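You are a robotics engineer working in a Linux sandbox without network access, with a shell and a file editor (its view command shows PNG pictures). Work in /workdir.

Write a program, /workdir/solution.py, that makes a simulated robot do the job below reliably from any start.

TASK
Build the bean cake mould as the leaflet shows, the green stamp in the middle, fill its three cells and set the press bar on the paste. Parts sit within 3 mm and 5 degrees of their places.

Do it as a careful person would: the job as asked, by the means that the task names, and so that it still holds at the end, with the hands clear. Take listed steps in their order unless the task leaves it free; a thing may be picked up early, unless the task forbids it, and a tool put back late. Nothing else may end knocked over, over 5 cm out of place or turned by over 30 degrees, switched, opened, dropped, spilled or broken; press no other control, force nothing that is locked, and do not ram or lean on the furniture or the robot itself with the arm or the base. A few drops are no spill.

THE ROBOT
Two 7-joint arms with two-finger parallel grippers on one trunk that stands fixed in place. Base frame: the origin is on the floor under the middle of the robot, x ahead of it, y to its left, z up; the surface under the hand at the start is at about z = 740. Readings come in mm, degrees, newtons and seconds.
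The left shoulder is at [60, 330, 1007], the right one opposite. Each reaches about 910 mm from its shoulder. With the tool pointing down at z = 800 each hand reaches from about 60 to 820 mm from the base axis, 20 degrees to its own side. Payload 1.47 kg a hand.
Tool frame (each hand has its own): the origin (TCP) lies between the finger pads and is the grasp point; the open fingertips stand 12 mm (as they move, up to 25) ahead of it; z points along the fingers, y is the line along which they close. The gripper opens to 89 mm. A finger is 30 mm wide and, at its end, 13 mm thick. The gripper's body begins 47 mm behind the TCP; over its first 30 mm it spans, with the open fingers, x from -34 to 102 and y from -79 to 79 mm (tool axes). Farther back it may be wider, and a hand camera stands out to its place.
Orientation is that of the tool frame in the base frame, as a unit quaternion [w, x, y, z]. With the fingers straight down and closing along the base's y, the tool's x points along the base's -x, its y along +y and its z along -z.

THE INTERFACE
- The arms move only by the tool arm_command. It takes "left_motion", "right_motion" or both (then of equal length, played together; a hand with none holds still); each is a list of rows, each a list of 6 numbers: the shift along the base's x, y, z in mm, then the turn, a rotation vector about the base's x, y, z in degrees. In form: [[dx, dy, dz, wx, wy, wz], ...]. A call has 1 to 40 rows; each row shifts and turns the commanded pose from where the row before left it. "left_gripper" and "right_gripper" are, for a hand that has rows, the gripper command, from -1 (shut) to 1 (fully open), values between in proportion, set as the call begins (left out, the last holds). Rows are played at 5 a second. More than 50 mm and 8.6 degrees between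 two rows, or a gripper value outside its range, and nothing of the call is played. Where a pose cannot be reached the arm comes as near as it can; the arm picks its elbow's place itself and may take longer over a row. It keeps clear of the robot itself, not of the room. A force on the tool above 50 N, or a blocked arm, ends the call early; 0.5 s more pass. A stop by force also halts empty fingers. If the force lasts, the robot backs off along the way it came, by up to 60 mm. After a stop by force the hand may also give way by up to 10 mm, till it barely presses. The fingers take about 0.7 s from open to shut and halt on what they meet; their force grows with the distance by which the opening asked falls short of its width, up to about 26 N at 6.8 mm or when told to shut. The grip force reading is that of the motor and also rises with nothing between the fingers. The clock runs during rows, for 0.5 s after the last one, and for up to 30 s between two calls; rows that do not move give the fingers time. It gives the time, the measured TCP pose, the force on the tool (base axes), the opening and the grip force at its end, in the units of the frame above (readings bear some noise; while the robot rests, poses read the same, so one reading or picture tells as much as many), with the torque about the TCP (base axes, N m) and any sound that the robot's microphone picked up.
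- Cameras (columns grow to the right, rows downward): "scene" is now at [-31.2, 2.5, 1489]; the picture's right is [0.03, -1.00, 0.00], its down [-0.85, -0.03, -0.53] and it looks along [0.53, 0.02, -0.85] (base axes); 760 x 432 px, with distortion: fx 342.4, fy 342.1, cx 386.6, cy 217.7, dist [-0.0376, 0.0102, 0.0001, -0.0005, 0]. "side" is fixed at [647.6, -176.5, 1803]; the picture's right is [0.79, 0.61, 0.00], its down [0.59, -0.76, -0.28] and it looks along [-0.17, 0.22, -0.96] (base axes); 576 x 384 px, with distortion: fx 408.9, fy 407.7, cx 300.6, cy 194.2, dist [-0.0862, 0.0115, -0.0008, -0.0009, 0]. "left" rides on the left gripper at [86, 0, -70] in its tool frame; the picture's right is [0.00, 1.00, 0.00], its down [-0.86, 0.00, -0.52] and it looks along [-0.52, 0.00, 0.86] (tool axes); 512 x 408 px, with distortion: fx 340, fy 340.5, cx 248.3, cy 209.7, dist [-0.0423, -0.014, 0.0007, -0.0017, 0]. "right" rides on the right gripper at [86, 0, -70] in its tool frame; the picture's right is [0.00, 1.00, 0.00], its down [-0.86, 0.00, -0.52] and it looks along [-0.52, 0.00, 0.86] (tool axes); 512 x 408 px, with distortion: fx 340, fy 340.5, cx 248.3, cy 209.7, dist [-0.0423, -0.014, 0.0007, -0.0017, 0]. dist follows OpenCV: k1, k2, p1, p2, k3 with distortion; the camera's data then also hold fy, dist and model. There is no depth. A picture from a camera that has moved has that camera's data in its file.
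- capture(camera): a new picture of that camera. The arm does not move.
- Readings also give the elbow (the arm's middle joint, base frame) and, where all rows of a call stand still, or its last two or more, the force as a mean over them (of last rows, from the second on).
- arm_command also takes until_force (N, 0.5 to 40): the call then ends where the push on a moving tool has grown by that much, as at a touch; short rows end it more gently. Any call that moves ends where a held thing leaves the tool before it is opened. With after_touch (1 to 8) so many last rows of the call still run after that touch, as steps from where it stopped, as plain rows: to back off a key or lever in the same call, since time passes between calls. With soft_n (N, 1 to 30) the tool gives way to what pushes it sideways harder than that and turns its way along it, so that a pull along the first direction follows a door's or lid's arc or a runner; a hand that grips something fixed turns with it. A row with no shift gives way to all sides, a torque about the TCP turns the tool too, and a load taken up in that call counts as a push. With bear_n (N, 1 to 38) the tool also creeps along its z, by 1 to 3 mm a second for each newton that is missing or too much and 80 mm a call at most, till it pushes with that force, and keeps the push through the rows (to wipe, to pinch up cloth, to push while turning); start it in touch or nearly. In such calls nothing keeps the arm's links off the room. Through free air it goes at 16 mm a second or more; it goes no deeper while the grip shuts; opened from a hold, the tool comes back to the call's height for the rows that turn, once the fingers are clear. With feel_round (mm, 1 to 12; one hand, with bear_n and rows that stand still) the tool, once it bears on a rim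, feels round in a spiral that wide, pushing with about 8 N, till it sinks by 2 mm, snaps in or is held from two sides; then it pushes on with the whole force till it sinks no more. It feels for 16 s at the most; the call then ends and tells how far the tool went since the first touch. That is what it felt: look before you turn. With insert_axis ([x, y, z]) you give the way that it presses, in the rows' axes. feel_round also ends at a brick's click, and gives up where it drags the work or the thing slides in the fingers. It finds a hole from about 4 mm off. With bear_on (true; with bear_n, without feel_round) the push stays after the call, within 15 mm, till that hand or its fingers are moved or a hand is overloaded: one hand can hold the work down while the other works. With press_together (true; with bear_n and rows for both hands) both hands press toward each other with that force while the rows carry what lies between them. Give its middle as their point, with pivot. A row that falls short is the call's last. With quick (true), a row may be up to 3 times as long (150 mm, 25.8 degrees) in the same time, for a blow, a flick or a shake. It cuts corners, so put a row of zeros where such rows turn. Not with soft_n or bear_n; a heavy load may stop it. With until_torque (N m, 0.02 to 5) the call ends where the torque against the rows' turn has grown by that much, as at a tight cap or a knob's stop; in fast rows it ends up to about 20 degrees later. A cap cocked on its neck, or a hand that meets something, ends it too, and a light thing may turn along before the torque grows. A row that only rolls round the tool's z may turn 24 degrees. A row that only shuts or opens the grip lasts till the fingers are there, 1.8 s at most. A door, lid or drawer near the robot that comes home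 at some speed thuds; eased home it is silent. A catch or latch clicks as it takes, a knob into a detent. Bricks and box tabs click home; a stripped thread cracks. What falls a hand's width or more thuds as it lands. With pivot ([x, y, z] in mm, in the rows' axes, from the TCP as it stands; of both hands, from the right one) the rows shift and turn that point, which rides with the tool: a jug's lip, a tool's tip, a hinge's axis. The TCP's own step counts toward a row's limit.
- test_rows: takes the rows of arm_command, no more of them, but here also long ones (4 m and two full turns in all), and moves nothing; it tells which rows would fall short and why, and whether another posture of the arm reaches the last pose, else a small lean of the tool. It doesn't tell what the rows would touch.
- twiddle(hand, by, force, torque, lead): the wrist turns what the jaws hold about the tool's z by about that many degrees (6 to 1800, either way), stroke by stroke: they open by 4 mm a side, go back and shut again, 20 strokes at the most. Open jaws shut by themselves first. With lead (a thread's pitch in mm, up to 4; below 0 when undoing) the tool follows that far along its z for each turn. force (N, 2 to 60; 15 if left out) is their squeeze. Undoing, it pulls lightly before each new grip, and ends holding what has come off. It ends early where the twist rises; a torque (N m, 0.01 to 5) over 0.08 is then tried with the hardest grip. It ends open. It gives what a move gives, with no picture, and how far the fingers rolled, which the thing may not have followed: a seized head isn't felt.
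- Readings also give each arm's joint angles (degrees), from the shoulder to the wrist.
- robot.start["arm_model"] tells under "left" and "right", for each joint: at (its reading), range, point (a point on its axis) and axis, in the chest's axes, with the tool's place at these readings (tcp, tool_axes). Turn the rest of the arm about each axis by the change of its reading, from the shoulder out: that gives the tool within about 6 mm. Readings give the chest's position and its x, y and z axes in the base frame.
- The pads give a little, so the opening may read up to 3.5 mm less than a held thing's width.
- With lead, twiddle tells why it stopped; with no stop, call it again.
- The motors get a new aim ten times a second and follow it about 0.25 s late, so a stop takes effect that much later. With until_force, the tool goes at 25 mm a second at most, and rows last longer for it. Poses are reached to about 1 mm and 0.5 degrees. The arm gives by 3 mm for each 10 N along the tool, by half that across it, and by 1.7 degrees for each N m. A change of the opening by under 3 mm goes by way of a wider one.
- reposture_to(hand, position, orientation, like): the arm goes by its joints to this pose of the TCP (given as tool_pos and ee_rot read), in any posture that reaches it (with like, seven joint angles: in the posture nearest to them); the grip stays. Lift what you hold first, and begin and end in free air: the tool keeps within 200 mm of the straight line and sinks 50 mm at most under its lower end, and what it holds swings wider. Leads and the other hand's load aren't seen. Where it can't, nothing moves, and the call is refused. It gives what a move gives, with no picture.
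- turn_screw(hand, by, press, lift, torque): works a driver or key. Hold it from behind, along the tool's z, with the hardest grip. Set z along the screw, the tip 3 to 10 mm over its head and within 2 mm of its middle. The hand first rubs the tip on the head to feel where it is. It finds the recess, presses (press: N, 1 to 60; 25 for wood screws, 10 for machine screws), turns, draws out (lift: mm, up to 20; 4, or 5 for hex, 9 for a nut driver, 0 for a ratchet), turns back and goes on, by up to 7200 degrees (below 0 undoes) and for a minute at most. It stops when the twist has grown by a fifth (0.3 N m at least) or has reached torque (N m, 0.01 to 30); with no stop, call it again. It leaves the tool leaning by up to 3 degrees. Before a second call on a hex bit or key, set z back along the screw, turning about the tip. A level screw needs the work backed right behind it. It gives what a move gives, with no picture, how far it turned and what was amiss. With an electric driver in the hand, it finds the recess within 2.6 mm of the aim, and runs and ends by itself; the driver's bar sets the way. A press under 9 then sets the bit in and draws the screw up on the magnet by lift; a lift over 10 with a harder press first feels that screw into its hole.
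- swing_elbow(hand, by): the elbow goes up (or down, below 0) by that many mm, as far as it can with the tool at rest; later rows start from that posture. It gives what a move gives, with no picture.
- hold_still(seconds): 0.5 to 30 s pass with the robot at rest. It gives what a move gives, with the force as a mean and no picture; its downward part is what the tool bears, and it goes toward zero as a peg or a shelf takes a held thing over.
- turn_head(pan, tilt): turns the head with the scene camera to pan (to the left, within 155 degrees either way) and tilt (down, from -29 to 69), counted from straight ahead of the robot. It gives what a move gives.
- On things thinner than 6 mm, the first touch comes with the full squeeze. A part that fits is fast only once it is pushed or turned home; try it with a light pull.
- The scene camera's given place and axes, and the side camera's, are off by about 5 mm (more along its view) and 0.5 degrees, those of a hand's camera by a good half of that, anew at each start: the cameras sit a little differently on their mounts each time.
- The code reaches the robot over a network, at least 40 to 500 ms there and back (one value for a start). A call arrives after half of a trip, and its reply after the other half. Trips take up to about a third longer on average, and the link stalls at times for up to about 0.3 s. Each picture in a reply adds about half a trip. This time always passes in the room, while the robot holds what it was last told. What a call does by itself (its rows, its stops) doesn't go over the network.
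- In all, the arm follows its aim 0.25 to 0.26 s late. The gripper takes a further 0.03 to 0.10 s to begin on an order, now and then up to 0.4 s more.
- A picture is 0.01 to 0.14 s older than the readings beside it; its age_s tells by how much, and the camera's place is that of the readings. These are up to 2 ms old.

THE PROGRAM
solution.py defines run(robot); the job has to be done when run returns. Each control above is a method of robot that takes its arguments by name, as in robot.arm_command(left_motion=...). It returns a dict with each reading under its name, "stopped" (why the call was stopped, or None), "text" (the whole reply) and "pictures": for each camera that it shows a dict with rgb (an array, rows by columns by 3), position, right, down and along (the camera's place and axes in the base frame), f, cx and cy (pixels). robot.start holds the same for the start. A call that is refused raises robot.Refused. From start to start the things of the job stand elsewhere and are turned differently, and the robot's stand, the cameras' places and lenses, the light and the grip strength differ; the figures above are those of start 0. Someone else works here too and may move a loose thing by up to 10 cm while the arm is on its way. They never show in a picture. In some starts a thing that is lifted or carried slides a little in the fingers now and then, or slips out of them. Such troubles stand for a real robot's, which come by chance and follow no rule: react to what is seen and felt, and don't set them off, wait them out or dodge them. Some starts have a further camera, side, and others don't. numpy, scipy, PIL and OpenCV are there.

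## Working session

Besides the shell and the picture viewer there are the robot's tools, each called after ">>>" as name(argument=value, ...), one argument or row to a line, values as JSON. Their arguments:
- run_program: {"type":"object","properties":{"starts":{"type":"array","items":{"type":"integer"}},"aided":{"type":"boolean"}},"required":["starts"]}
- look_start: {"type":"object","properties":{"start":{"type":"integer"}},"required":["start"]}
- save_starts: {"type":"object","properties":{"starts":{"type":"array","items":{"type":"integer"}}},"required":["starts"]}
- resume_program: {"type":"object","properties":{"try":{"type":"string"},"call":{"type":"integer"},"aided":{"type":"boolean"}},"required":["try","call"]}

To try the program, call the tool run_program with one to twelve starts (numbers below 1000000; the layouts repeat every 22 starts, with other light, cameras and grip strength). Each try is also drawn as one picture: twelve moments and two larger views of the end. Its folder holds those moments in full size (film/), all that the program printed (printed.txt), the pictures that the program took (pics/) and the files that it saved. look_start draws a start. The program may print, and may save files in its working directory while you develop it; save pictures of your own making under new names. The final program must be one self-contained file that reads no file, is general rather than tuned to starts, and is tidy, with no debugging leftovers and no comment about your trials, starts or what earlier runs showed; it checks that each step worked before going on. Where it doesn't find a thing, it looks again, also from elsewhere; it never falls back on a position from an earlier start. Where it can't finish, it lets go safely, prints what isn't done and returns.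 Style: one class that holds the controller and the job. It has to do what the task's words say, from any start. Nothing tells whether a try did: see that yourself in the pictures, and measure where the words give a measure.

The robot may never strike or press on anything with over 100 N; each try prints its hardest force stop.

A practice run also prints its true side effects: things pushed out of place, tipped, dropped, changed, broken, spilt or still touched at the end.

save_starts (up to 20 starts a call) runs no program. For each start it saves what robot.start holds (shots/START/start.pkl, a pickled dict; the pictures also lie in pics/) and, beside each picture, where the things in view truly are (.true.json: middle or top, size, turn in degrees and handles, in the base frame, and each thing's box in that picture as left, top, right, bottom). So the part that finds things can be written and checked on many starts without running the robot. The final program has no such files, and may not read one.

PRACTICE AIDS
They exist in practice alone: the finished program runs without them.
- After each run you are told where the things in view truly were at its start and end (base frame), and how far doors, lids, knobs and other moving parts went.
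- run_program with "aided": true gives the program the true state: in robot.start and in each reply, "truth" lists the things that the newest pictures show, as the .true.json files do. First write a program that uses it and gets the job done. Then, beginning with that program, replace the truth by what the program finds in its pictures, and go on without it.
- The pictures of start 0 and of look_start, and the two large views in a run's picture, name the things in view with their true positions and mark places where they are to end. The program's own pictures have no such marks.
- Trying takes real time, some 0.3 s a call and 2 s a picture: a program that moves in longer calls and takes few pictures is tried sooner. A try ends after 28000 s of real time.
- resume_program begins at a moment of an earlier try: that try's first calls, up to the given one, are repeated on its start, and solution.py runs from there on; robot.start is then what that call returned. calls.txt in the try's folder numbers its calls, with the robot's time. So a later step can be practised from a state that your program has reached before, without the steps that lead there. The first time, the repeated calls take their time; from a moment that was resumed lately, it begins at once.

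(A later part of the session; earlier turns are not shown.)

>>> run_program(
  starts=[1092,1093,1094,1095,1096,1097,1098,1099,1100,1101,1102,1103],
)

```text
start 1092: the program ran to its end; ended at 828 s after 488 calls; force stops 0; side effects: none; picture: runs/048_start1092/film.png
truly, at the start (base frame, mm): mould board middle [489.0, -70.0, 796.0], turned -90.0 degrees; mould rail middle [456.0, 319.0, 757.0], turned 64.0 degrees; mould rail middle [542.0, 376.0, 757.0], turned -88.0 degrees; cross slat middle [643.0, 255.0, 755.0], turned -26.0 degrees; cross slat middle [601.0, 140.0, 755.0], turned -42.0 degrees; cross slat middle [435.0, 124.0, 755.0], turned -155.0 degrees; cross slat middle [674.0, 344.0, 755.0], turned 169.0 degrees; flower stamp middle [433.0, -437.0, 748.0], turned 142.0 degrees; ring stamp middle [646.0, -261.0, 748.0], turned -11.0 degrees; lattice stamp middle [768.0, -369.0, 748.0], turned 175.0 degrees; bean paste block middle [625.0, -327.0, 757.0], turned 174.0 degrees; bean paste block middle [432.0, -276.0, 757.0], turned 13.0 degrees; bean paste block middle [526.0, -419.0, 761.0], turned 140.0 degrees; press bar middle [647.0, -72.0, 765.0], turned 104.0 degrees; paste tray middle [534.0, -360.0, 744.0], turned -89.0 degrees
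truly, at the end (base frame, mm): mould board middle [489.0, -70.0, 796.0], turned -90.0 degrees; mould rail middle [458.0, -70.0, 778.0], turned 90.0 degrees; mould rail middle [520.0, -70.0, 778.0], turned -90.0 degrees; cross slat middle [490.0, -99.0, 781.0], turned 0.0 degrees; cross slat middle [488.0, 21.0, 781.0], turned 180.0 degrees; cross slat middle [489.0, -39.0, 781.0], turned 180.0 degrees; cross slat middle [489.0, -159.0, 781.0], turned -180.0 degrees; flower stamp middle [489.0, -10.0, 769.0], turned 180.0 degrees; ring stamp middle [489.0, -70.0, 769.0], turned 0.0 degrees; lattice stamp middle [489.0, -130.0, 769.0], turned -180.0 degrees; bean paste block middle [489.0, -10.0, 793.0], turned 180.0 degrees; bean paste block middle [489.0, -129.0, 793.0], turned 0.0 degrees; bean paste block middle [489.0, -69.0, 793.0], turned -180.0 degrees; press bar middle [489.0, -71.0, 835.0], turned 90.0 degrees; bean dumpling pack middle [454.0, 705.0, 749.0], turned -86.0 degrees; ribbed tin middle [474.0, -730.0, 759.0], turned -90.0 degrees
The slat is tried again: the hand did not get there.
The paste is tried again: it is no longer there.

start 1093: the program ran to its end; ended at 749 s after 436 calls; force stops 0; side effects: none; picture: runs/048_start1093/film.png
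truly, at the start (base frame, mm): mould board middle [546.0, 98.0, 796.0], turned -97.0 degrees; mould rail middle [492.0, 389.0, 757.0], turned -94.0 degrees; mould rail middle [641.0, 536.0, 757.0], turned 102.0 degrees; cross slat middle [809.0, 500.0, 755.0], turned 70.0 degrees; cross slat middle [546.0, 373.0, 755.0], turned -103.0 degrees; cross slat middle [591.0, 325.0, 755.0], turned 91.0 degrees; cross slat middle [674.0, 280.0, 755.0], turned -3.0 degrees; flower stamp middle [491.0, -325.0, 748.0], turned 124.0 degrees; ring stamp middle [494.0, -141.0, 748.0], turned 58.0 degrees; lattice stamp middle [439.0, -235.0, 748.0], turned -86.0 degrees; bean paste block middle [818.0, -105.0, 757.0], turned 10.0 degrees; bean paste block middle [741.0, -275.0, 757.0], turned -122.0 degrees; bean paste block middle [741.0, -154.0, 757.0], turned 175.0 degrees; press bar middle [707.0, 62.0, 765.0], turned -85.0 degrees; paste tray middle [609.0, -220.0, 744.0], turned -90.0 degrees
truly, at the end (base frame, mm): mould board middle [538.0, 92.0, 796.0], turned -98.0 degrees; mould rail middle [507.0, 96.0, 778.0], turned -98.0 degrees; mould rail middle [568.0, 87.0, 778.0], turned 82.0 degrees; cross slat middle [533.0, 61.0, 781.0], turned -8.0 degrees; cross slat middle [525.0, 2.0, 781.0], turned 172.0 degrees; cross slat middle [542.0, 121.0, 781.0], turned -8.0 degrees; cross slat middle [551.0, 180.0, 781.0], turned -8.0 degrees; flower stamp middle [547.0, 152.0, 769.0], turned 172.0 degrees; ring stamp middle [538.0, 92.0, 769.0], turned 82.0 degrees; lattice stamp middle [529.0, 32.0, 769.0], turned -98.0 degrees; bean paste block middle [529.0, 31.0, 793.0], turned 82.0 degrees; bean paste block middle [538.0, 92.0, 793.0], turned -98.0 degrees;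 bean paste block middle [546.0, 150.0, 793.0], turned 172.0 degrees; press bar middle [538.0, 91.0, 835.0], turned -98.0 degrees; ribbed tin middle [524.0, -580.0, 759.0], turned -90.0 degrees

start 1094: the program ran to its end; ended at 694 s after 429 calls; force stops 0; side effects: none; picture: runs/048_start1094/film.png
truly, at the start (base frame, mm): mould board middle [484.0, -99.0, 796.0], turned -86.0 degrees; mould rail middle [441.0, 278.0, 757.0], turned -92.0 degrees; mould rail middle [504.0, 328.0, 757.0], turned -98.0 degrees; cross slat middle [788.0, 199.0, 755.0], turned -144.0 degrees; cross slat middle [709.0, 70.0, 755.0], turned 77.0 degrees; cross slat middle [487.0, 145.0, 755.0], turned 3.0 degrees; cross slat middle [641.0, 198.0, 755.0], turned 9.0 degrees; flower stamp middle [649.0, -440.0, 748.0], turned -5.0 degrees; ring stamp middle [442.0, -406.0, 748.0], turned 110.0 degrees; lattice stamp middle [445.0, -298.0, 748.0], turned -48.0 degrees; bean paste block middle [631.0, -584.0, 757.0], turned -43.0 degrees; bean paste block middle [723.0, -427.0, 757.0], turned 25.0 degrees; bean paste block middle [616.0, -240.0, 757.0], turned 170.0 degrees; press bar middle [640.0, -15.0, 765.0], turned -88.0 degrees; paste tray middle [559.0, -420.0, 744.0], turned -90.0 degrees; leaflet middle [845.0, -119.0, 873.0], turned -89.0 degrees
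truly, at the end (base frame, mm): mould board middle [479.0, -105.0, 796.0], turned -88.0 degrees; mould rail middle [510.0, -104.0, 778.0], turned -88.0 degrees; mould rail middle [448.0, -107.0, 778.0], turned -88.0 degrees; cross slat middle [482.0, -195.0, 781.0], turned -178.0 degrees; cross slat middle [481.0, -136.0, 781.0], turned 2.0 degrees; cross slat middle [475.0, -15.0, 781.0], turned 2.0 degrees; cross slat middle [477.0, -76.0, 781.0], turned 2.0 degrees; flower stamp middle [477.0, -44.0, 769.0], turned 3.0 degrees; ring stamp middle [480.0, -105.0, 769.0], turned -177.0 degrees; lattice stamp middle [482.0, -164.0, 769.0], turned -87.0 degrees; bean paste block middle [477.0, -45.0, 793.0], turned 2.0 degrees; bean paste block middle [482.0, -165.0, 793.0], turned 92.0 degrees; bean paste block middle [479.0, -105.0, 793.0], turned -177.0 degrees; press bar middle [480.0, -104.0, 835.0], turned -88.0 degrees; bean dumpling pack middle [454.0, 655.0, 749.0], turned -86.0 degrees; paste tray middle [559.0, -420.0, 744.0], turned -90.0 degrees

start 1095: the program ran to its end; ended at 799 s after 465 calls; force stops 0; side effects: none; picture: runs/048_start1095/film.png
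truly, at the start (base frame, mm): mould board middle [575.0, -71.0, 796.0], turned -90.0 degrees; mould rail middle [520.0, 217.0, 757.0], turned -81.0 degrees; mould rail middle [731.0, 296.0, 757.0], turned 157.0 degrees; cross slat middle [782.0, 201.0, 755.0], turned -13.0 degrees; cross slat middle [702.0, 404.0, 755.0], turned -46.0 degrees; cross slat middle [681.0, 140.0, 755.0], turned -171.0 degrees; cross slat middle [567.0, 181.0, 755.0], turned 91.0 degrees; flower stamp middle [559.0, -445.0, 748.0], turned 175.0 degrees; ring stamp middle [576.0, -366.0, 748.0], turned 97.0 degrees; lattice stamp middle [505.0, -312.0, 748.0], turned 174.0 degrees; bean paste block middle [583.0, -270.0, 757.0], turned -63.0 degrees; bean paste block middle [669.0, -302.0, 761.0], turned -48.0 degrees; bean paste block middle [782.0, -321.0, 757.0], turned 7.0 degrees; press bar middle [738.0, -63.0, 765.0], turned -68.0 degrees; paste tray middle [666.0, -371.0, 744.0], turned -89.0 degrees
truly, at the end (base frame, mm): mould board middle [574.0, -72.0, 796.0], turned -90.0 degrees; mould rail middle [543.0, -72.0, 778.0], turned -90.0 degrees; mould rail middle [605.0, -71.0, 778.0], turned 90.0 degrees; cross slat middle [574.0, -101.0, 781.0], turned 1.0 degrees; cross slat middle [574.0, -42.0, 781.0], turned 1.0 degrees; cross slat middle [573.0, 18.0, 781.0], turned -180.0 degrees; cross slat middle [575.0, -162.0, 781.0], turned 1.0 degrees; flower stamp middle [574.0, -12.0, 769.0], turned -179.0 degrees; ring stamp middle [574.0, -72.0, 769.0], turned 90.0 degrees; lattice stamp middle [575.0, -131.0, 769.0], turned -180.0 degrees; bean paste block middle [573.0, -12.0, 793.0], turned 0.0 degrees; bean paste block middle [574.0, -71.0, 793.0], turned 0.0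 degrees; bean paste block middle [574.0, -132.0, 793.0], turned 90.0 degrees; press bar middle [574.0, -71.0, 835.0], turned -90.0 degrees; bean dumpling pack middle [554.0, 705.0, 749.0], turned -86.0 degrees
The press bar is tried again: it was not lifted.

start 1096: the program ran to its end; ended at 855 s after 486 calls; force stops 0; side effects: none; picture: runs/048_start1096/film.png
truly, at the start (base frame, mm): mould board middle [508.0, 32.0, 796.0], turned -90.0 degrees; mould rail middle [483.0, 312.0, 757.0], turned 102.0 degrees; mould rail middle [551.0, 334.0, 757.0], turned -90.0 degrees; cross slat middle [764.0, 311.0, 755.0], turned 99.0 degrees; cross slat middle [526.0, 541.0, 755.0], turned 115.0 degrees; cross slat middle [677.0, 197.0, 755.0], turned 16.0 degrees; cross slat middle [623.0, 288.0, 755.0], turned 137.0 degrees; flower stamp middle [722.0, -157.0, 748.0], turned -96.0 degrees; ring stamp middle [516.0, -175.0, 748.0], turned 155.0 degrees; lattice stamp middle [506.0, -302.0, 748.0], turned 46.0 degrees; bean paste block middle [563.0, -413.0, 757.0], turned -89.0 degrees; bean paste block middle [722.0, -27.0, 757.0], turned 125.0 degrees; bean paste block middle [485.0, -383.0, 757.0], turned 158.0 degrees; press bar middle [633.0, 20.0, 765.0], turned 92.0 degrees; paste tray middle [609.0, -270.0, 744.0], turned -90.0 degrees
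truly, at the end (base frame, mm): mould board middle [498.0, 33.0, 796.0], turned -89.0 degrees; mould rail middle [529.0, 34.0, 778.0], turned 91.0 degrees; mould rail middle [467.0, 33.0, 778.0], turned -89.0 degrees; cross slat middle [498.0, 4.0, 781.0], turned 1.0 degrees; cross slat middle [500.0, -56.0, 781.0], turned 1.0 degrees; cross slat middle [497.0, 123.0, 781.0], turned 1.0 degrees; cross slat middle [498.0, 63.0, 781.0], turned -179.0 degrees; flower stamp middle [498.0, 94.0, 769.0], turned -89.0 degrees; ring stamp middle [499.0, 33.0, 769.0], turned -179.0 degrees; lattice stamp middle [500.0, -27.0, 769.0], turned 91.0 degrees; bean paste block middle [498.0, 94.0, 793.0], turned 0.0 degrees; bean paste block middle [499.0, -27.0, 793.0], turned -179.0 degrees; bean paste block middle [497.0, 34.0, 793.0], turned -179.0 degrees; press bar middle [499.0, 34.0, 835.0], turned 91.0 degrees; ribbed tin middle [524.0, -630.0, 759.0], turned -90.0 degrees

start 1097: the program ran to its end; ended at 697 s after 430 calls; force stops 0; side effects: none; picture: runs/048_start1097/film.png
truly, at the start (base frame, mm): mould board middle [526.0, -63.0, 796.0], turned -88.0 degrees; mould rail middle [443.0, 227.0, 757.0], turned -93.0 degrees; mould rail middle [521.0, 251.0, 757.0], turned -86.0 degrees; cross slat middle [822.0, 274.0, 755.0], turned 1.0 degrees; cross slat middle [637.0, 65.0, 755.0], turned 83.0 degrees; cross slat middle [662.0, 250.0, 755.0], turned -6.0 degrees; cross slat middle [747.0, 364.0, 755.0], turned 72.0 degrees; flower stamp middle [740.0, -328.0, 748.0], turned -72.0 degrees; ring stamp middle [506.0, -257.0, 748.0], turned 112.0 degrees; lattice stamp middle [505.0, -381.0, 748.0], turned -63.0 degrees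; bean paste block middle [708.0, -215.0, 757.0], turned 92.0 degrees; bean paste block middle [720.0, -438.0, 757.0], turned -76.0 degrees; bean paste block middle [509.0, -475.0, 757.0], turned 95.0 degrees; press bar middle [743.0, -20.0, 765.0], turned -90.0 degrees; paste tray middle [609.0, -370.0, 744.0], turned -90.0 degrees
truly, at the end (base frame, mm): mould board middle [525.0, -64.0, 796.0], turned -88.0 degrees; mould rail middle [494.0, -65.0, 778.0], turned -88.0 degrees; mould rail middle [556.0, -63.0, 778.0], turned -88.0 degrees; cross slat middle [526.0, -94.0, 781.0], turned 2.0 degrees; cross slat middle [529.0, -154.0, 781.0], turned 3.0 degrees; cross slat middle [524.0, -35.0, 781.0], turned 2.0 degrees; cross slat middle [522.0, 26.0, 781.0], turned 2.0 degrees; flower stamp middle [523.0, -3.0, 769.0], turned 2.0 degrees; ring stamp middle [525.0, -63.0, 769.0], turned 92.0 degrees; lattice stamp middle [528.0, -124.0, 769.0], turned 2.0 degrees; bean paste block middle [525.0, -64.0, 793.0], turned 92.0 degrees; bean paste block middle [523.0, -4.0, 793.0], turned 2.0 degrees; bean paste block middle [528.0, -124.0, 793.0], turned 92.0 degrees; press bar middle [525.0, -64.0, 835.0], turned -88.0 degrees; bean dumpling pack middle [504.0, 705.0, 749.0], turned -86.0 degrees; ribbed tin middle [524.0, -730.0, 759.0], turned -90.0 degrees

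start 1098: the program ran to its end; ended at 736 s after 426 calls; force stops 0; side effects: none; picture: runs/048_start1098/film.png
truly, at the start (base frame, mm): mould board middle [568.0, -6.0, 796.0], turned -99.0 degrees; mould rail middle [438.0, 389.0, 757.0], turned 92.0 degrees; mould rail middle [524.0, 318.0, 757.0], turned 73.0 degrees; cross slat middle [812.0, 399.0, 755.0], turned -62.0 degrees; cross slat middle [609.0, 397.0, 755.0], turned -64.0 degrees; cross slat middle [607.0, 242.0, 755.0], turned -90.0 degrees; cross slat middle [675.0, 313.0, 755.0], turned 81.0 degrees; flower stamp middle [482.0, -428.0, 748.0], turned 126.0 degrees; ring stamp middle [511.0, -224.0, 748.0], turned 105.0 degrees; lattice stamp middle [704.0, -289.0, 748.0], turned 51.0 degrees; bean paste block middle [513.0, -351.0, 757.0], turned 100.0 degrees; bean paste block middle [600.0, -359.0, 761.0], turned -14.0 degrees; bean paste block middle [777.0, -321.0, 757.0], turned -78.0 degrees; press bar middle [717.0, -39.0, 765.0], turned -91.0 degrees; paste tray middle [609.0, -320.0, 744.0], turned -90.0 degrees
truly, at the end (base frame, mm): mould board middle [561.0, -7.0, 796.0], turned -99.0 degrees; mould rail middle [591.0, -12.0, 778.0], turned 81.0 degrees; mould rail middle [530.0, -3.0, 778.0], turned 81.0 degrees; cross slat middle [556.0, -36.0, 781.0], turned -9.0 degrees; cross slat middle [565.0, 23.0, 781.0], turned 171.0 degrees; cross slat middle [547.0, -96.0, 781.0], turned 171.0 degrees; cross slat middle [575.0, 82.0, 781.0], turned -9.0 degrees; flower stamp middle [571.0, 53.0, 769.0], turned 171.0 degrees; ring stamp middle [562.0, -7.0, 769.0], turned 81.0 degrees; lattice stamp middle [552.0, -66.0, 769.0], turned 81.0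 degrees; bean paste block middle [571.0, 53.0, 793.0], turned 81.0 degrees; bean paste block middle [561.0, -6.0, 793.0], turned -9.0 degrees; bean paste block middle [552.0, -66.0, 793.0], turned -9.0 degrees; press bar middle [561.0, -7.0, 835.0], turned -99.0 degrees; ribbed tin middle [524.0, -680.0, 759.0], turned -90.0 degrees; bean dumpling pack middle [504.0, 755.0, 749.0], turned -86.0 degrees

start 1099: the program ran to its end; ended at 895 s after 507 calls; force stops 0; side effects: none; picture: runs/048_start1099/film.png
truly, at the start (base frame, mm): mould board middle [480.0, -98.0, 796.0], turned -98.0 degrees; mould rail middle [442.0, 179.0, 757.0], turned -93.0 degrees; mould rail middle [477.0, 193.0, 757.0], turned -90.0 degrees; cross slat middle [531.0, 222.0, 755.0], turned -120.0 degrees; cross slat middle [703.0, 328.0, 755.0], turned 177.0 degrees; cross slat middle [619.0, 202.0, 755.0], turned 85.0 degrees; cross slat middle [587.0, 109.0, 755.0], turned -19.0 degrees; flower stamp middle [417.0, -512.0, 748.0], turned -99.0 degrees; ring stamp middle [433.0, -327.0, 748.0], turned -119.0 degrees; lattice stamp middle [439.0, -440.0, 748.0], turned -80.0 degrees; bean paste block middle [548.0, -419.0, 761.0], turned 73.0 degrees; bean paste block middle [610.0, -564.0, 757.0], turned -159.0 degrees; bean paste block middle [646.0, -381.0, 757.0], turned -147.0 degrees; press bar middle [657.0, -190.0, 765.0], turned -98.0 degrees; paste tray middle [547.0, -426.0, 744.0], turned -87.0 degrees
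truly, at the end (base frame, mm): mould board middle [478.0, -100.0, 796.0], turned -98.0 degrees; mould rail middle [508.0, -105.0, 778.0], turned -98.0 degrees; mould rail middle [447.0, -96.0, 778.0], turned -98.0 degrees; cross slat middle [490.0, -11.0, 781.0], turned 172.0 degrees; cross slat middle [473.0, -130.0, 781.0], turned 172.0 degrees; cross slat middle [465.0, -189.0, 781.0], turned -8.0 degrees; cross slat middle [482.0, -71.0, 781.0], turned -8.0 degrees; flower stamp middle [486.0, -40.0, 769.0], turned -98.0 degrees; ring stamp middle [478.0, -100.0, 769.0], turned -98.0 degrees; lattice stamp middle [470.0, -160.0, 769.0], turned -98.0 degrees; bean paste block middle [470.0, -160.0, 793.0], turned 82.0 degrees; bean paste block middle [477.0, -101.0, 793.0], turned -98.0 degrees; bean paste block middle [487.0, -41.0, 793.0], turned -98.0 degrees; press bar middle [477.0, -100.0, 835.0], turned -98.0 degrees; bean dumpling pack middle [454.0, 655.0, 749.0], turned -86.0 degrees; paste tray middle [548.0, -426.0, 744.0], turned -87.0 degrees
The slat is tried again: it was not carried over.
The paste is tried again: it is no longer there.

start 1100: the program ran to its end; ended at 697 s after 419 calls; force stops 0; side effects: none; picture: runs/048_start1100/film.png
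truly, at the start (base frame, mm): mould board middle [366.0, 19.0, 796.0], turned -94.0 degrees; mould rail middle [420.0, 412.0, 757.0], turned 88.0 degrees; mould rail middle [355.0, 322.0, 757.0], turned 81.0 degrees; cross slat middle [667.0, 394.0, 755.0], turned -174.0 degrees; cross slat middle [546.0, 333.0, 755.0], turned -146.0 degrees; cross slat middle [273.0, 323.0, 755.0], turned 64.0 degrees; cross slat middle [451.0, 219.0, 755.0], turned -7.0 degrees; flower stamp middle [278.0, -374.0, 748.0], turned -33.0 degrees; ring stamp middle [260.0, -180.0, 748.0], turned -78.0 degrees; lattice stamp middle [293.0, -279.0, 748.0], turned 19.0 degrees; bean paste block middle [418.0, -348.0, 761.0], turned -11.0 degrees; bean paste block middle [422.0, -202.0, 761.0], turned 142.0 degrees; bean paste block middle [515.0, -306.0, 757.0], turned -54.0 degrees; press bar middle [513.0, -102.0, 765.0], turned 95.0 degrees; paste tray middle [411.0, -282.0, 744.0], turned -94.0 degrees; leaflet middle [667.0, -66.0, 873.0], turned -88.0 degrees
truly, at the end (base frame, mm): mould board middle [365.0, 18.0, 796.0], turned -94.0 degrees; mould rail middle [334.0, 21.0, 778.0], turned 86.0 degrees; mould rail middle [396.0, 16.0, 778.0], turned 86.0 degrees; cross slat middle [362.0, -11.0, 781.0], turned 176.0 degrees; cross slat middle [372.0, 108.0, 781.0], turned 176.0 degrees; cross slat middle [358.0, -71.0, 781.0], turned -4.0 degrees; cross slat middle [367.0, 48.0, 781.0], turned -4.0 degrees; flower stamp middle [370.0, 79.0, 769.0], turned -4.0 degrees; ring stamp middle [366.0, 19.0, 769.0], turned -94.0 degrees; lattice stamp middle [361.0, -41.0, 769.0], turned -4.0 degrees; bean paste block middle [360.0, -42.0, 793.0], turned -4.0 degrees; bean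 paste block middle [371.0, 79.0, 793.0], turned 176.0 degrees; bean paste block middle [366.0, 19.0, 793.0], turned -4.0 degrees; press bar middle [365.0, 18.0, 835.0], turned 86.0 degrees; ribbed tin middle [324.0, -630.0, 759.0], turned -90.0 degrees; ribbed tin middle [494.0, -630.0, 759.0], turned -90.0 degrees

start 1101: the program ran to its end; ended at 837 s after 486 calls; force stops 0; side effects: none; picture: runs/048_start1101/film.png
truly, at the start (base frame, mm): mould board middle [529.0, 28.0, 796.0], turned -88.0 degrees; mould rail middle [476.0, 354.0, 757.0], turned 75.0 degrees; mould rail middle [609.0, 376.0, 757.0], turned 133.0 degrees; cross slat middle [831.0, 317.0, 755.0], turned -118.0 degrees; cross slat middle [679.0, 159.0, 755.0], turned 20.0 degrees; cross slat middle [745.0, 305.0, 755.0], turned -82.0 degrees; cross slat middle [582.0, 241.0, 755.0], turned -160.0 degrees; flower stamp middle [485.0, -423.0, 748.0], turned -98.0 degrees; ring stamp middle [706.0, -230.0, 748.0], turned -6.0 degrees; lattice stamp middle [503.0, -318.0, 748.0], turned -155.0 degrees; bean paste block middle [774.0, -380.0, 757.0], turned -7.0 degrees; bean paste block middle [471.0, -218.0, 757.0], turned -47.0 degrees; bean paste block middle [718.0, -305.0, 757.0], turned -43.0 degrees; press bar middle [704.0, -50.0, 765.0], turned -90.0 degrees; paste tray middle [609.0, -320.0, 744.0], turned -90.0 degrees
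truly, at the end (base frame, mm): mould board middle [529.0, 28.0, 796.0], turned -88.0 degrees; mould rail middle [498.0, 26.0, 778.0], turned 92.0 degrees; mould rail middle [560.0, 28.0, 778.0], turned 92.0 degrees; cross slat middle [531.0, -3.0, 781.0], turned -179.0 degrees; cross slat middle [532.0, -63.0, 781.0], turned 2.0 degrees; cross slat middle [528.0, 58.0, 781.0], turned -178.0 degrees; cross slat middle [527.0, 117.0, 781.0], turned -178.0 degrees; flower stamp middle [528.0, 88.0, 769.0], turned -88.0 degrees; ring stamp middle [529.0, 28.0, 769.0], turned 2.0 degrees; lattice stamp middle [531.0, -32.0, 769.0], turned -89.0 degrees; bean paste block middle [529.0, 87.0, 793.0], turned 92.0 degrees; bean paste block middle [531.0, -33.0, 793.0], turned 2.0 degrees; bean paste block middle [530.0, 28.0, 793.0], turned 2.0 degrees; press bar middle [530.0, 28.0, 835.0], turned -88.0 degrees; ribbed tin middle [524.0, -680.0, 759.0], turned -90.0 degrees; bean dumpling pack middle [504.0, 755.0, 749.0], turned -86.0 degrees
The press bar is tried again: it is no longer there.
The press bar is tried again: it is no longer there.

start 1102: the program ran to its end; ended at 784 s after 449 calls; force stops 0; side effects: none; picture: runs/048_start1102/film.png
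truly, at the start (base frame, mm): mould board middle [528.0, -105.0, 796.0], turned -91.0 degrees; mould rail middle [497.0, 231.0, 757.0], turned -84.0 degrees; mould rail middle [705.0, 164.0, 757.0], turned 173.0 degrees; cross slat middle [700.0, 286.0, 755.0], turned 122.0 degrees; cross slat middle [445.0, 154.0, 755.0], turned 83.0 degrees; cross slat middle [693.0, 33.0, 755.0], turned 11.0 degrees; cross slat middle [672.0, 84.0, 755.0], turned -9.0 degrees; flower stamp middle [698.0, -371.0, 748.0], turned -66.0 degrees; ring stamp middle [467.0, -328.0, 748.0], turned 161.0 degrees; lattice stamp middle [463.0, -466.0, 748.0], turned -124.0 degrees; bean paste block middle [661.0, -475.0, 757.0], turned -161.0 degrees; bean paste block middle [556.0, -498.0, 761.0], turned -179.0 degrees; bean paste block middle [464.0, -582.0, 757.0], turned 39.0 degrees; press bar middle [694.0, -145.0, 765.0], turned -90.0 degrees; paste tray middle [567.0, -404.0, 744.0], turned -89.0 degrees
truly, at the end (base frame, mm): mould board middle [527.0, -105.0, 796.0], turned -90.0 degrees; mould rail middle [558.0, -105.0, 778.0], turned -90.0 degrees; mould rail middle [496.0, -104.0, 778.0], turned 90.0 degrees; cross slat middle [526.0, -134.0, 781.0], turned -1.0 degrees; cross slat middle [527.0, -15.0, 781.0], turned 0.0 degrees; cross slat middle [526.0, -194.0, 781.0], turned 0.0 degrees; cross slat middle [527.0, -74.0, 781.0], turned -1.0 degrees; flower stamp middle [528.0, -45.0, 769.0], turned 0.0 degrees; ring stamp middle [527.0, -105.0, 769.0], turned 180.0 degrees; lattice stamp middle [527.0, -165.0, 769.0], turned -90.0 degrees; bean paste block middle [527.0, -105.0, 793.0], turned -91.0 degrees; bean paste block middle [528.0, -45.0, 793.0], turned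 -90.0 degrees; bean paste block middle [527.0, -165.0, 793.0], turned 90.0 degrees; press bar middle [527.0, -105.0, 835.0], turned -90.0 degrees; bean dumpling pack middle [504.0, 655.0, 749.0], turned -86.0 degrees; paste tray middle [567.0, -404.0, 744.0], turned -89.0 degrees
The green stamp is tried again: it is no longer there.

start 1103: the program ran to its end; ended at 718 s after 457 calls; force stops 0; side effects: none; picture: runs/048_start1103/film.png
truly, at the start (base frame, mm): mould board middle [523.0, -70.0, 796.0], turned -90.0 degrees; mould rail middle [447.0, 271.0, 757.0], turned -91.0 degrees; mould rail middle [513.0, 246.0, 757.0], turned -83.0 degrees; cross slat middle [666.0, 262.0, 755.0], turned -66.0 degrees; cross slat middle [870.0, 235.0, 755.0], turned 107.0 degrees; cross slat middle [594.0, 188.0, 755.0], turned -65.0 degrees; cross slat middle [716.0, 147.0, 755.0], turned 1.0 degrees; flower stamp middle [466.0, -385.0, 748.0], turned 38.0 degrees; ring stamp middle [521.0, -265.0, 748.0], turned -75.0 degrees; lattice stamp middle [724.0, -245.0, 748.0], turned -99.0 degrees; bean paste block middle [625.0, -394.0, 761.0], turned -12.0 degrees; bean paste block middle [615.0, -466.0, 761.0], turned -6.0 degrees; bean paste block middle [833.0, -346.0, 757.0], turned 39.0 degrees; press bar middle [733.0, -39.0, 765.0], turned -80.0 degrees; paste tray middle [622.0, -373.0, 744.0], turned -91.0 degrees; ribbed tin middle [524.0, -730.0, 759.0], turned -90.0 degrees
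truly, at the end (base frame, mm): mould board middle [523.0, -70.0, 796.0], turned -90.0 degrees; mould rail middle [492.0, -70.0, 778.0], turned -90.0 degrees; mould rail middle [554.0, -70.0, 778.0], turned -90.0 degrees; cross slat middle [523.0, -40.0, 781.0], turned 180.0 degrees; cross slat middle [523.0, -100.0, 781.0], turned 0.0 degrees; cross slat middle [523.0, 20.0, 781.0], turned 180.0 degrees; cross slat middle [523.0, -159.0, 781.0], turned 0.0 degrees; flower stamp middle [523.0, -10.0, 769.0], turned 90.0 degrees; ring stamp middle [523.0, -70.0, 769.0], turned -90.0 degrees; lattice stamp middle [523.0, -130.0, 769.0], turned 180.0 degrees; bean paste block middle [523.0, -70.0, 793.0], turned 0.0 degrees; bean paste block middle [524.0, -10.0, 793.0], turned 0.0 degrees; bean paste block middle [523.0, -131.0, 793.0], turned 90.0 degrees; press bar middle [523.0, -70.0, 835.0], turned -90.0 degrees; bean dumpling pack middle [504.0, 705.0, 749.0], turned -86.0 degrees; ribbed tin middle [524.0, -730.0, 759.0], turned -90.0 degrees
The black stamp is tried again: it was not carried over.
```

```bash
cd /workdir && ls && cmp solution.py final_v4.py && echo same && wc -l solution.py && ls runs | grep ^048 && cat sheet.py && cat endchk.py
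```

```text
__pycache__
brief.txt
calib8.npy
calib_all.pkl
carry.pkl
chk.py
col.py
col2.py
dev.py
e.py
ed.py
end046.txt
endchk.py
err.py
fb.py
ff.py
ff2.py
final_v1.py
final_v2.py
final_v3.py
final_v4.py
fp.py
fs.py
fs2.py
leaf.pkl
lf.py
lf2.py
lf3.py
lg.sh
lint.py
load.py
m.png
m2.png
mc.py
mc0.pkl
mc1.pkl
mk.sh
mkcases.py
mkheld.py
mksurv.py
mont.py
o1.txt
o2.txt
off.py
overview.txt
pics
plot.py
rep.py
res.py
rp.py
runs
sheet.py
shots
show.py
sm.py
solution.py
src
src_bak1
src_bak2
src_bak3
src_bak4
src_bak5
src_bak6
src_bak7
src_bak8
src_bak9
start0
surv.pkl
t1.py
t10.py
t11.py
t12.py
t13.py
t14.py
t15.py
t16.py
t17.py
t18.py
t19.py
t2.py
t20.py
t21.py
t22.py
t23.py
t24.py
t25.py
t26.py
t27.py
t28.py
t29.py
t3.py
t30.py
t31.py
t32.py
t33.py
t34.py
t35.py
t36.py
t37.py
t38.py
t39.py
t4.py
t40.py
t41.py
t42.py
t43.py
t44.pkl
t44.py
t45.py
t46.py
t47.pkl
t47.py
t48.pkl
t48.py
t49.py
t5.py
t50.py
t51.pkl
t51.py
t52.py
t53.pkl
t53.py
t54.py
t55.py
t56.py
t57.pkl
t57.py
t58.py
t6.py
t7.py
t8.py
t9.py
tf.py
tf2.py
tf3.py
th.py
th_out.pkl
tilt.py
ts.py
tv.py
v1.py
x1.py
x2.py
x3.py
x4.py
x5.py
xbase.py
same
1712 solution.py
048_start1092
048_start1093
048_start1094
048_start1095
048_start1096
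048_start1097
048_start1098
048_start1099
048_start1100
048_start1101
048_start1102
048_start1103
import glob,cv2,numpy as np,sys
run,lo,hi,cols,sc=sys.argv[1],int(sys.argv[2]),int(sys.argv[3]),int(sys.argv[4]),float(sys.argv[5])
fs=[f for f in sorted(glob.glob(f'runs/{run}/pics/*.png')) if lo<=int(f.split('/')[-1].split('_')[0])<=hi]
ims=[]
for f in fs:
    im=cv2.resize(cv2.imread(f),(int(512*sc),int(408*sc)),interpolation=cv2.INTER_AREA); cv2.putText(im,f.split('/')[-1][:-4],(4,16),0,0.5,(0,0,255),2); ims.append(im)
while len(ims)%cols: ims.append(0*ims[0])
cv2.imwrite(sys.argv[6] if len(sys.argv)>6 else 'pics/m.png',np.vstack([np.hstack(ims[i:i+cols]) for i in range(0,len(ims),cols)])); print(len(fs))
# endchk.py FILE : lines "start: name x y z yaw; ..." copied from the replies' end lists
import sys,re,numpy as np
SE={'flower':[(-60,0,769)],'ring':[(0,0,769)],'lattice':[(60,0,769)],'rail':[(0,31,778),(0,-31,778)],'slat':[(x,0,781) for x in (-90,-30,30,90)],'paste':[(x,0,793) for x in (-60,0,60)],'bar':[(0,0,835)]}
for l in open(sys.argv[1]):
    s,rest=l.split(':'); items=[i.split() for i in rest.split(';')]
    b=np.array(items[0][1:],float); a=np.radians(b[3]); R=np.array([[np.cos(a),np.sin(a)],[-np.sin(a),np.cos(a)]])
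    used=set(); worst=(0,''); turn=0
    for n,*v in items[1:]:
        v=np.array(v,float); p=np.r_[R@(v[:2]-b[:2]),v[2]]
        d=[np.linalg.norm(p-q) for q in SE[n]]; k=int(np.argmin(d)); used.add((n,k)); worst=max(worst,(d[k],n))
        turn=max(turn,abs((v[3]-b[3]+45)%90-45))
    print(s,len(used),'seats; worst %.1f mm (%s), %.0f deg'%(*worst,turn))
```

```bash
cd /workdir && for s in 1092 1095 1099 1101 1102 1103; do echo "== $s"; cat runs/048_start$s/printed.txt; ls runs/048_start$s/pics | grep png | wc -l; tail -1 runs/048_start$s/calls.txt; done
```

```text
== 1092
The slat is tried again: the hand did not get there.
The paste is tried again: it is no longer there.
160
488 827.8 s arm_command
== 1095
The press bar is tried again: it was not lifted.
155
465 798.7 s arm_command
== 1099
The slat is tried again: it was not carried over.
The paste is tried again: it is no longer there.
163
507 894.5 s arm_command
== 1101
The press bar is tried again: it is no longer there.
The press bar is tried again: it is no longer there.
155
486 837.1 s arm_command
== 1102
The green stamp is tried again: it is no longer there.
148
449 783.9 s arm_command
== 1103
The black stamp is tried again: it was not carried over.
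149
457 718.3 s arm_command
```

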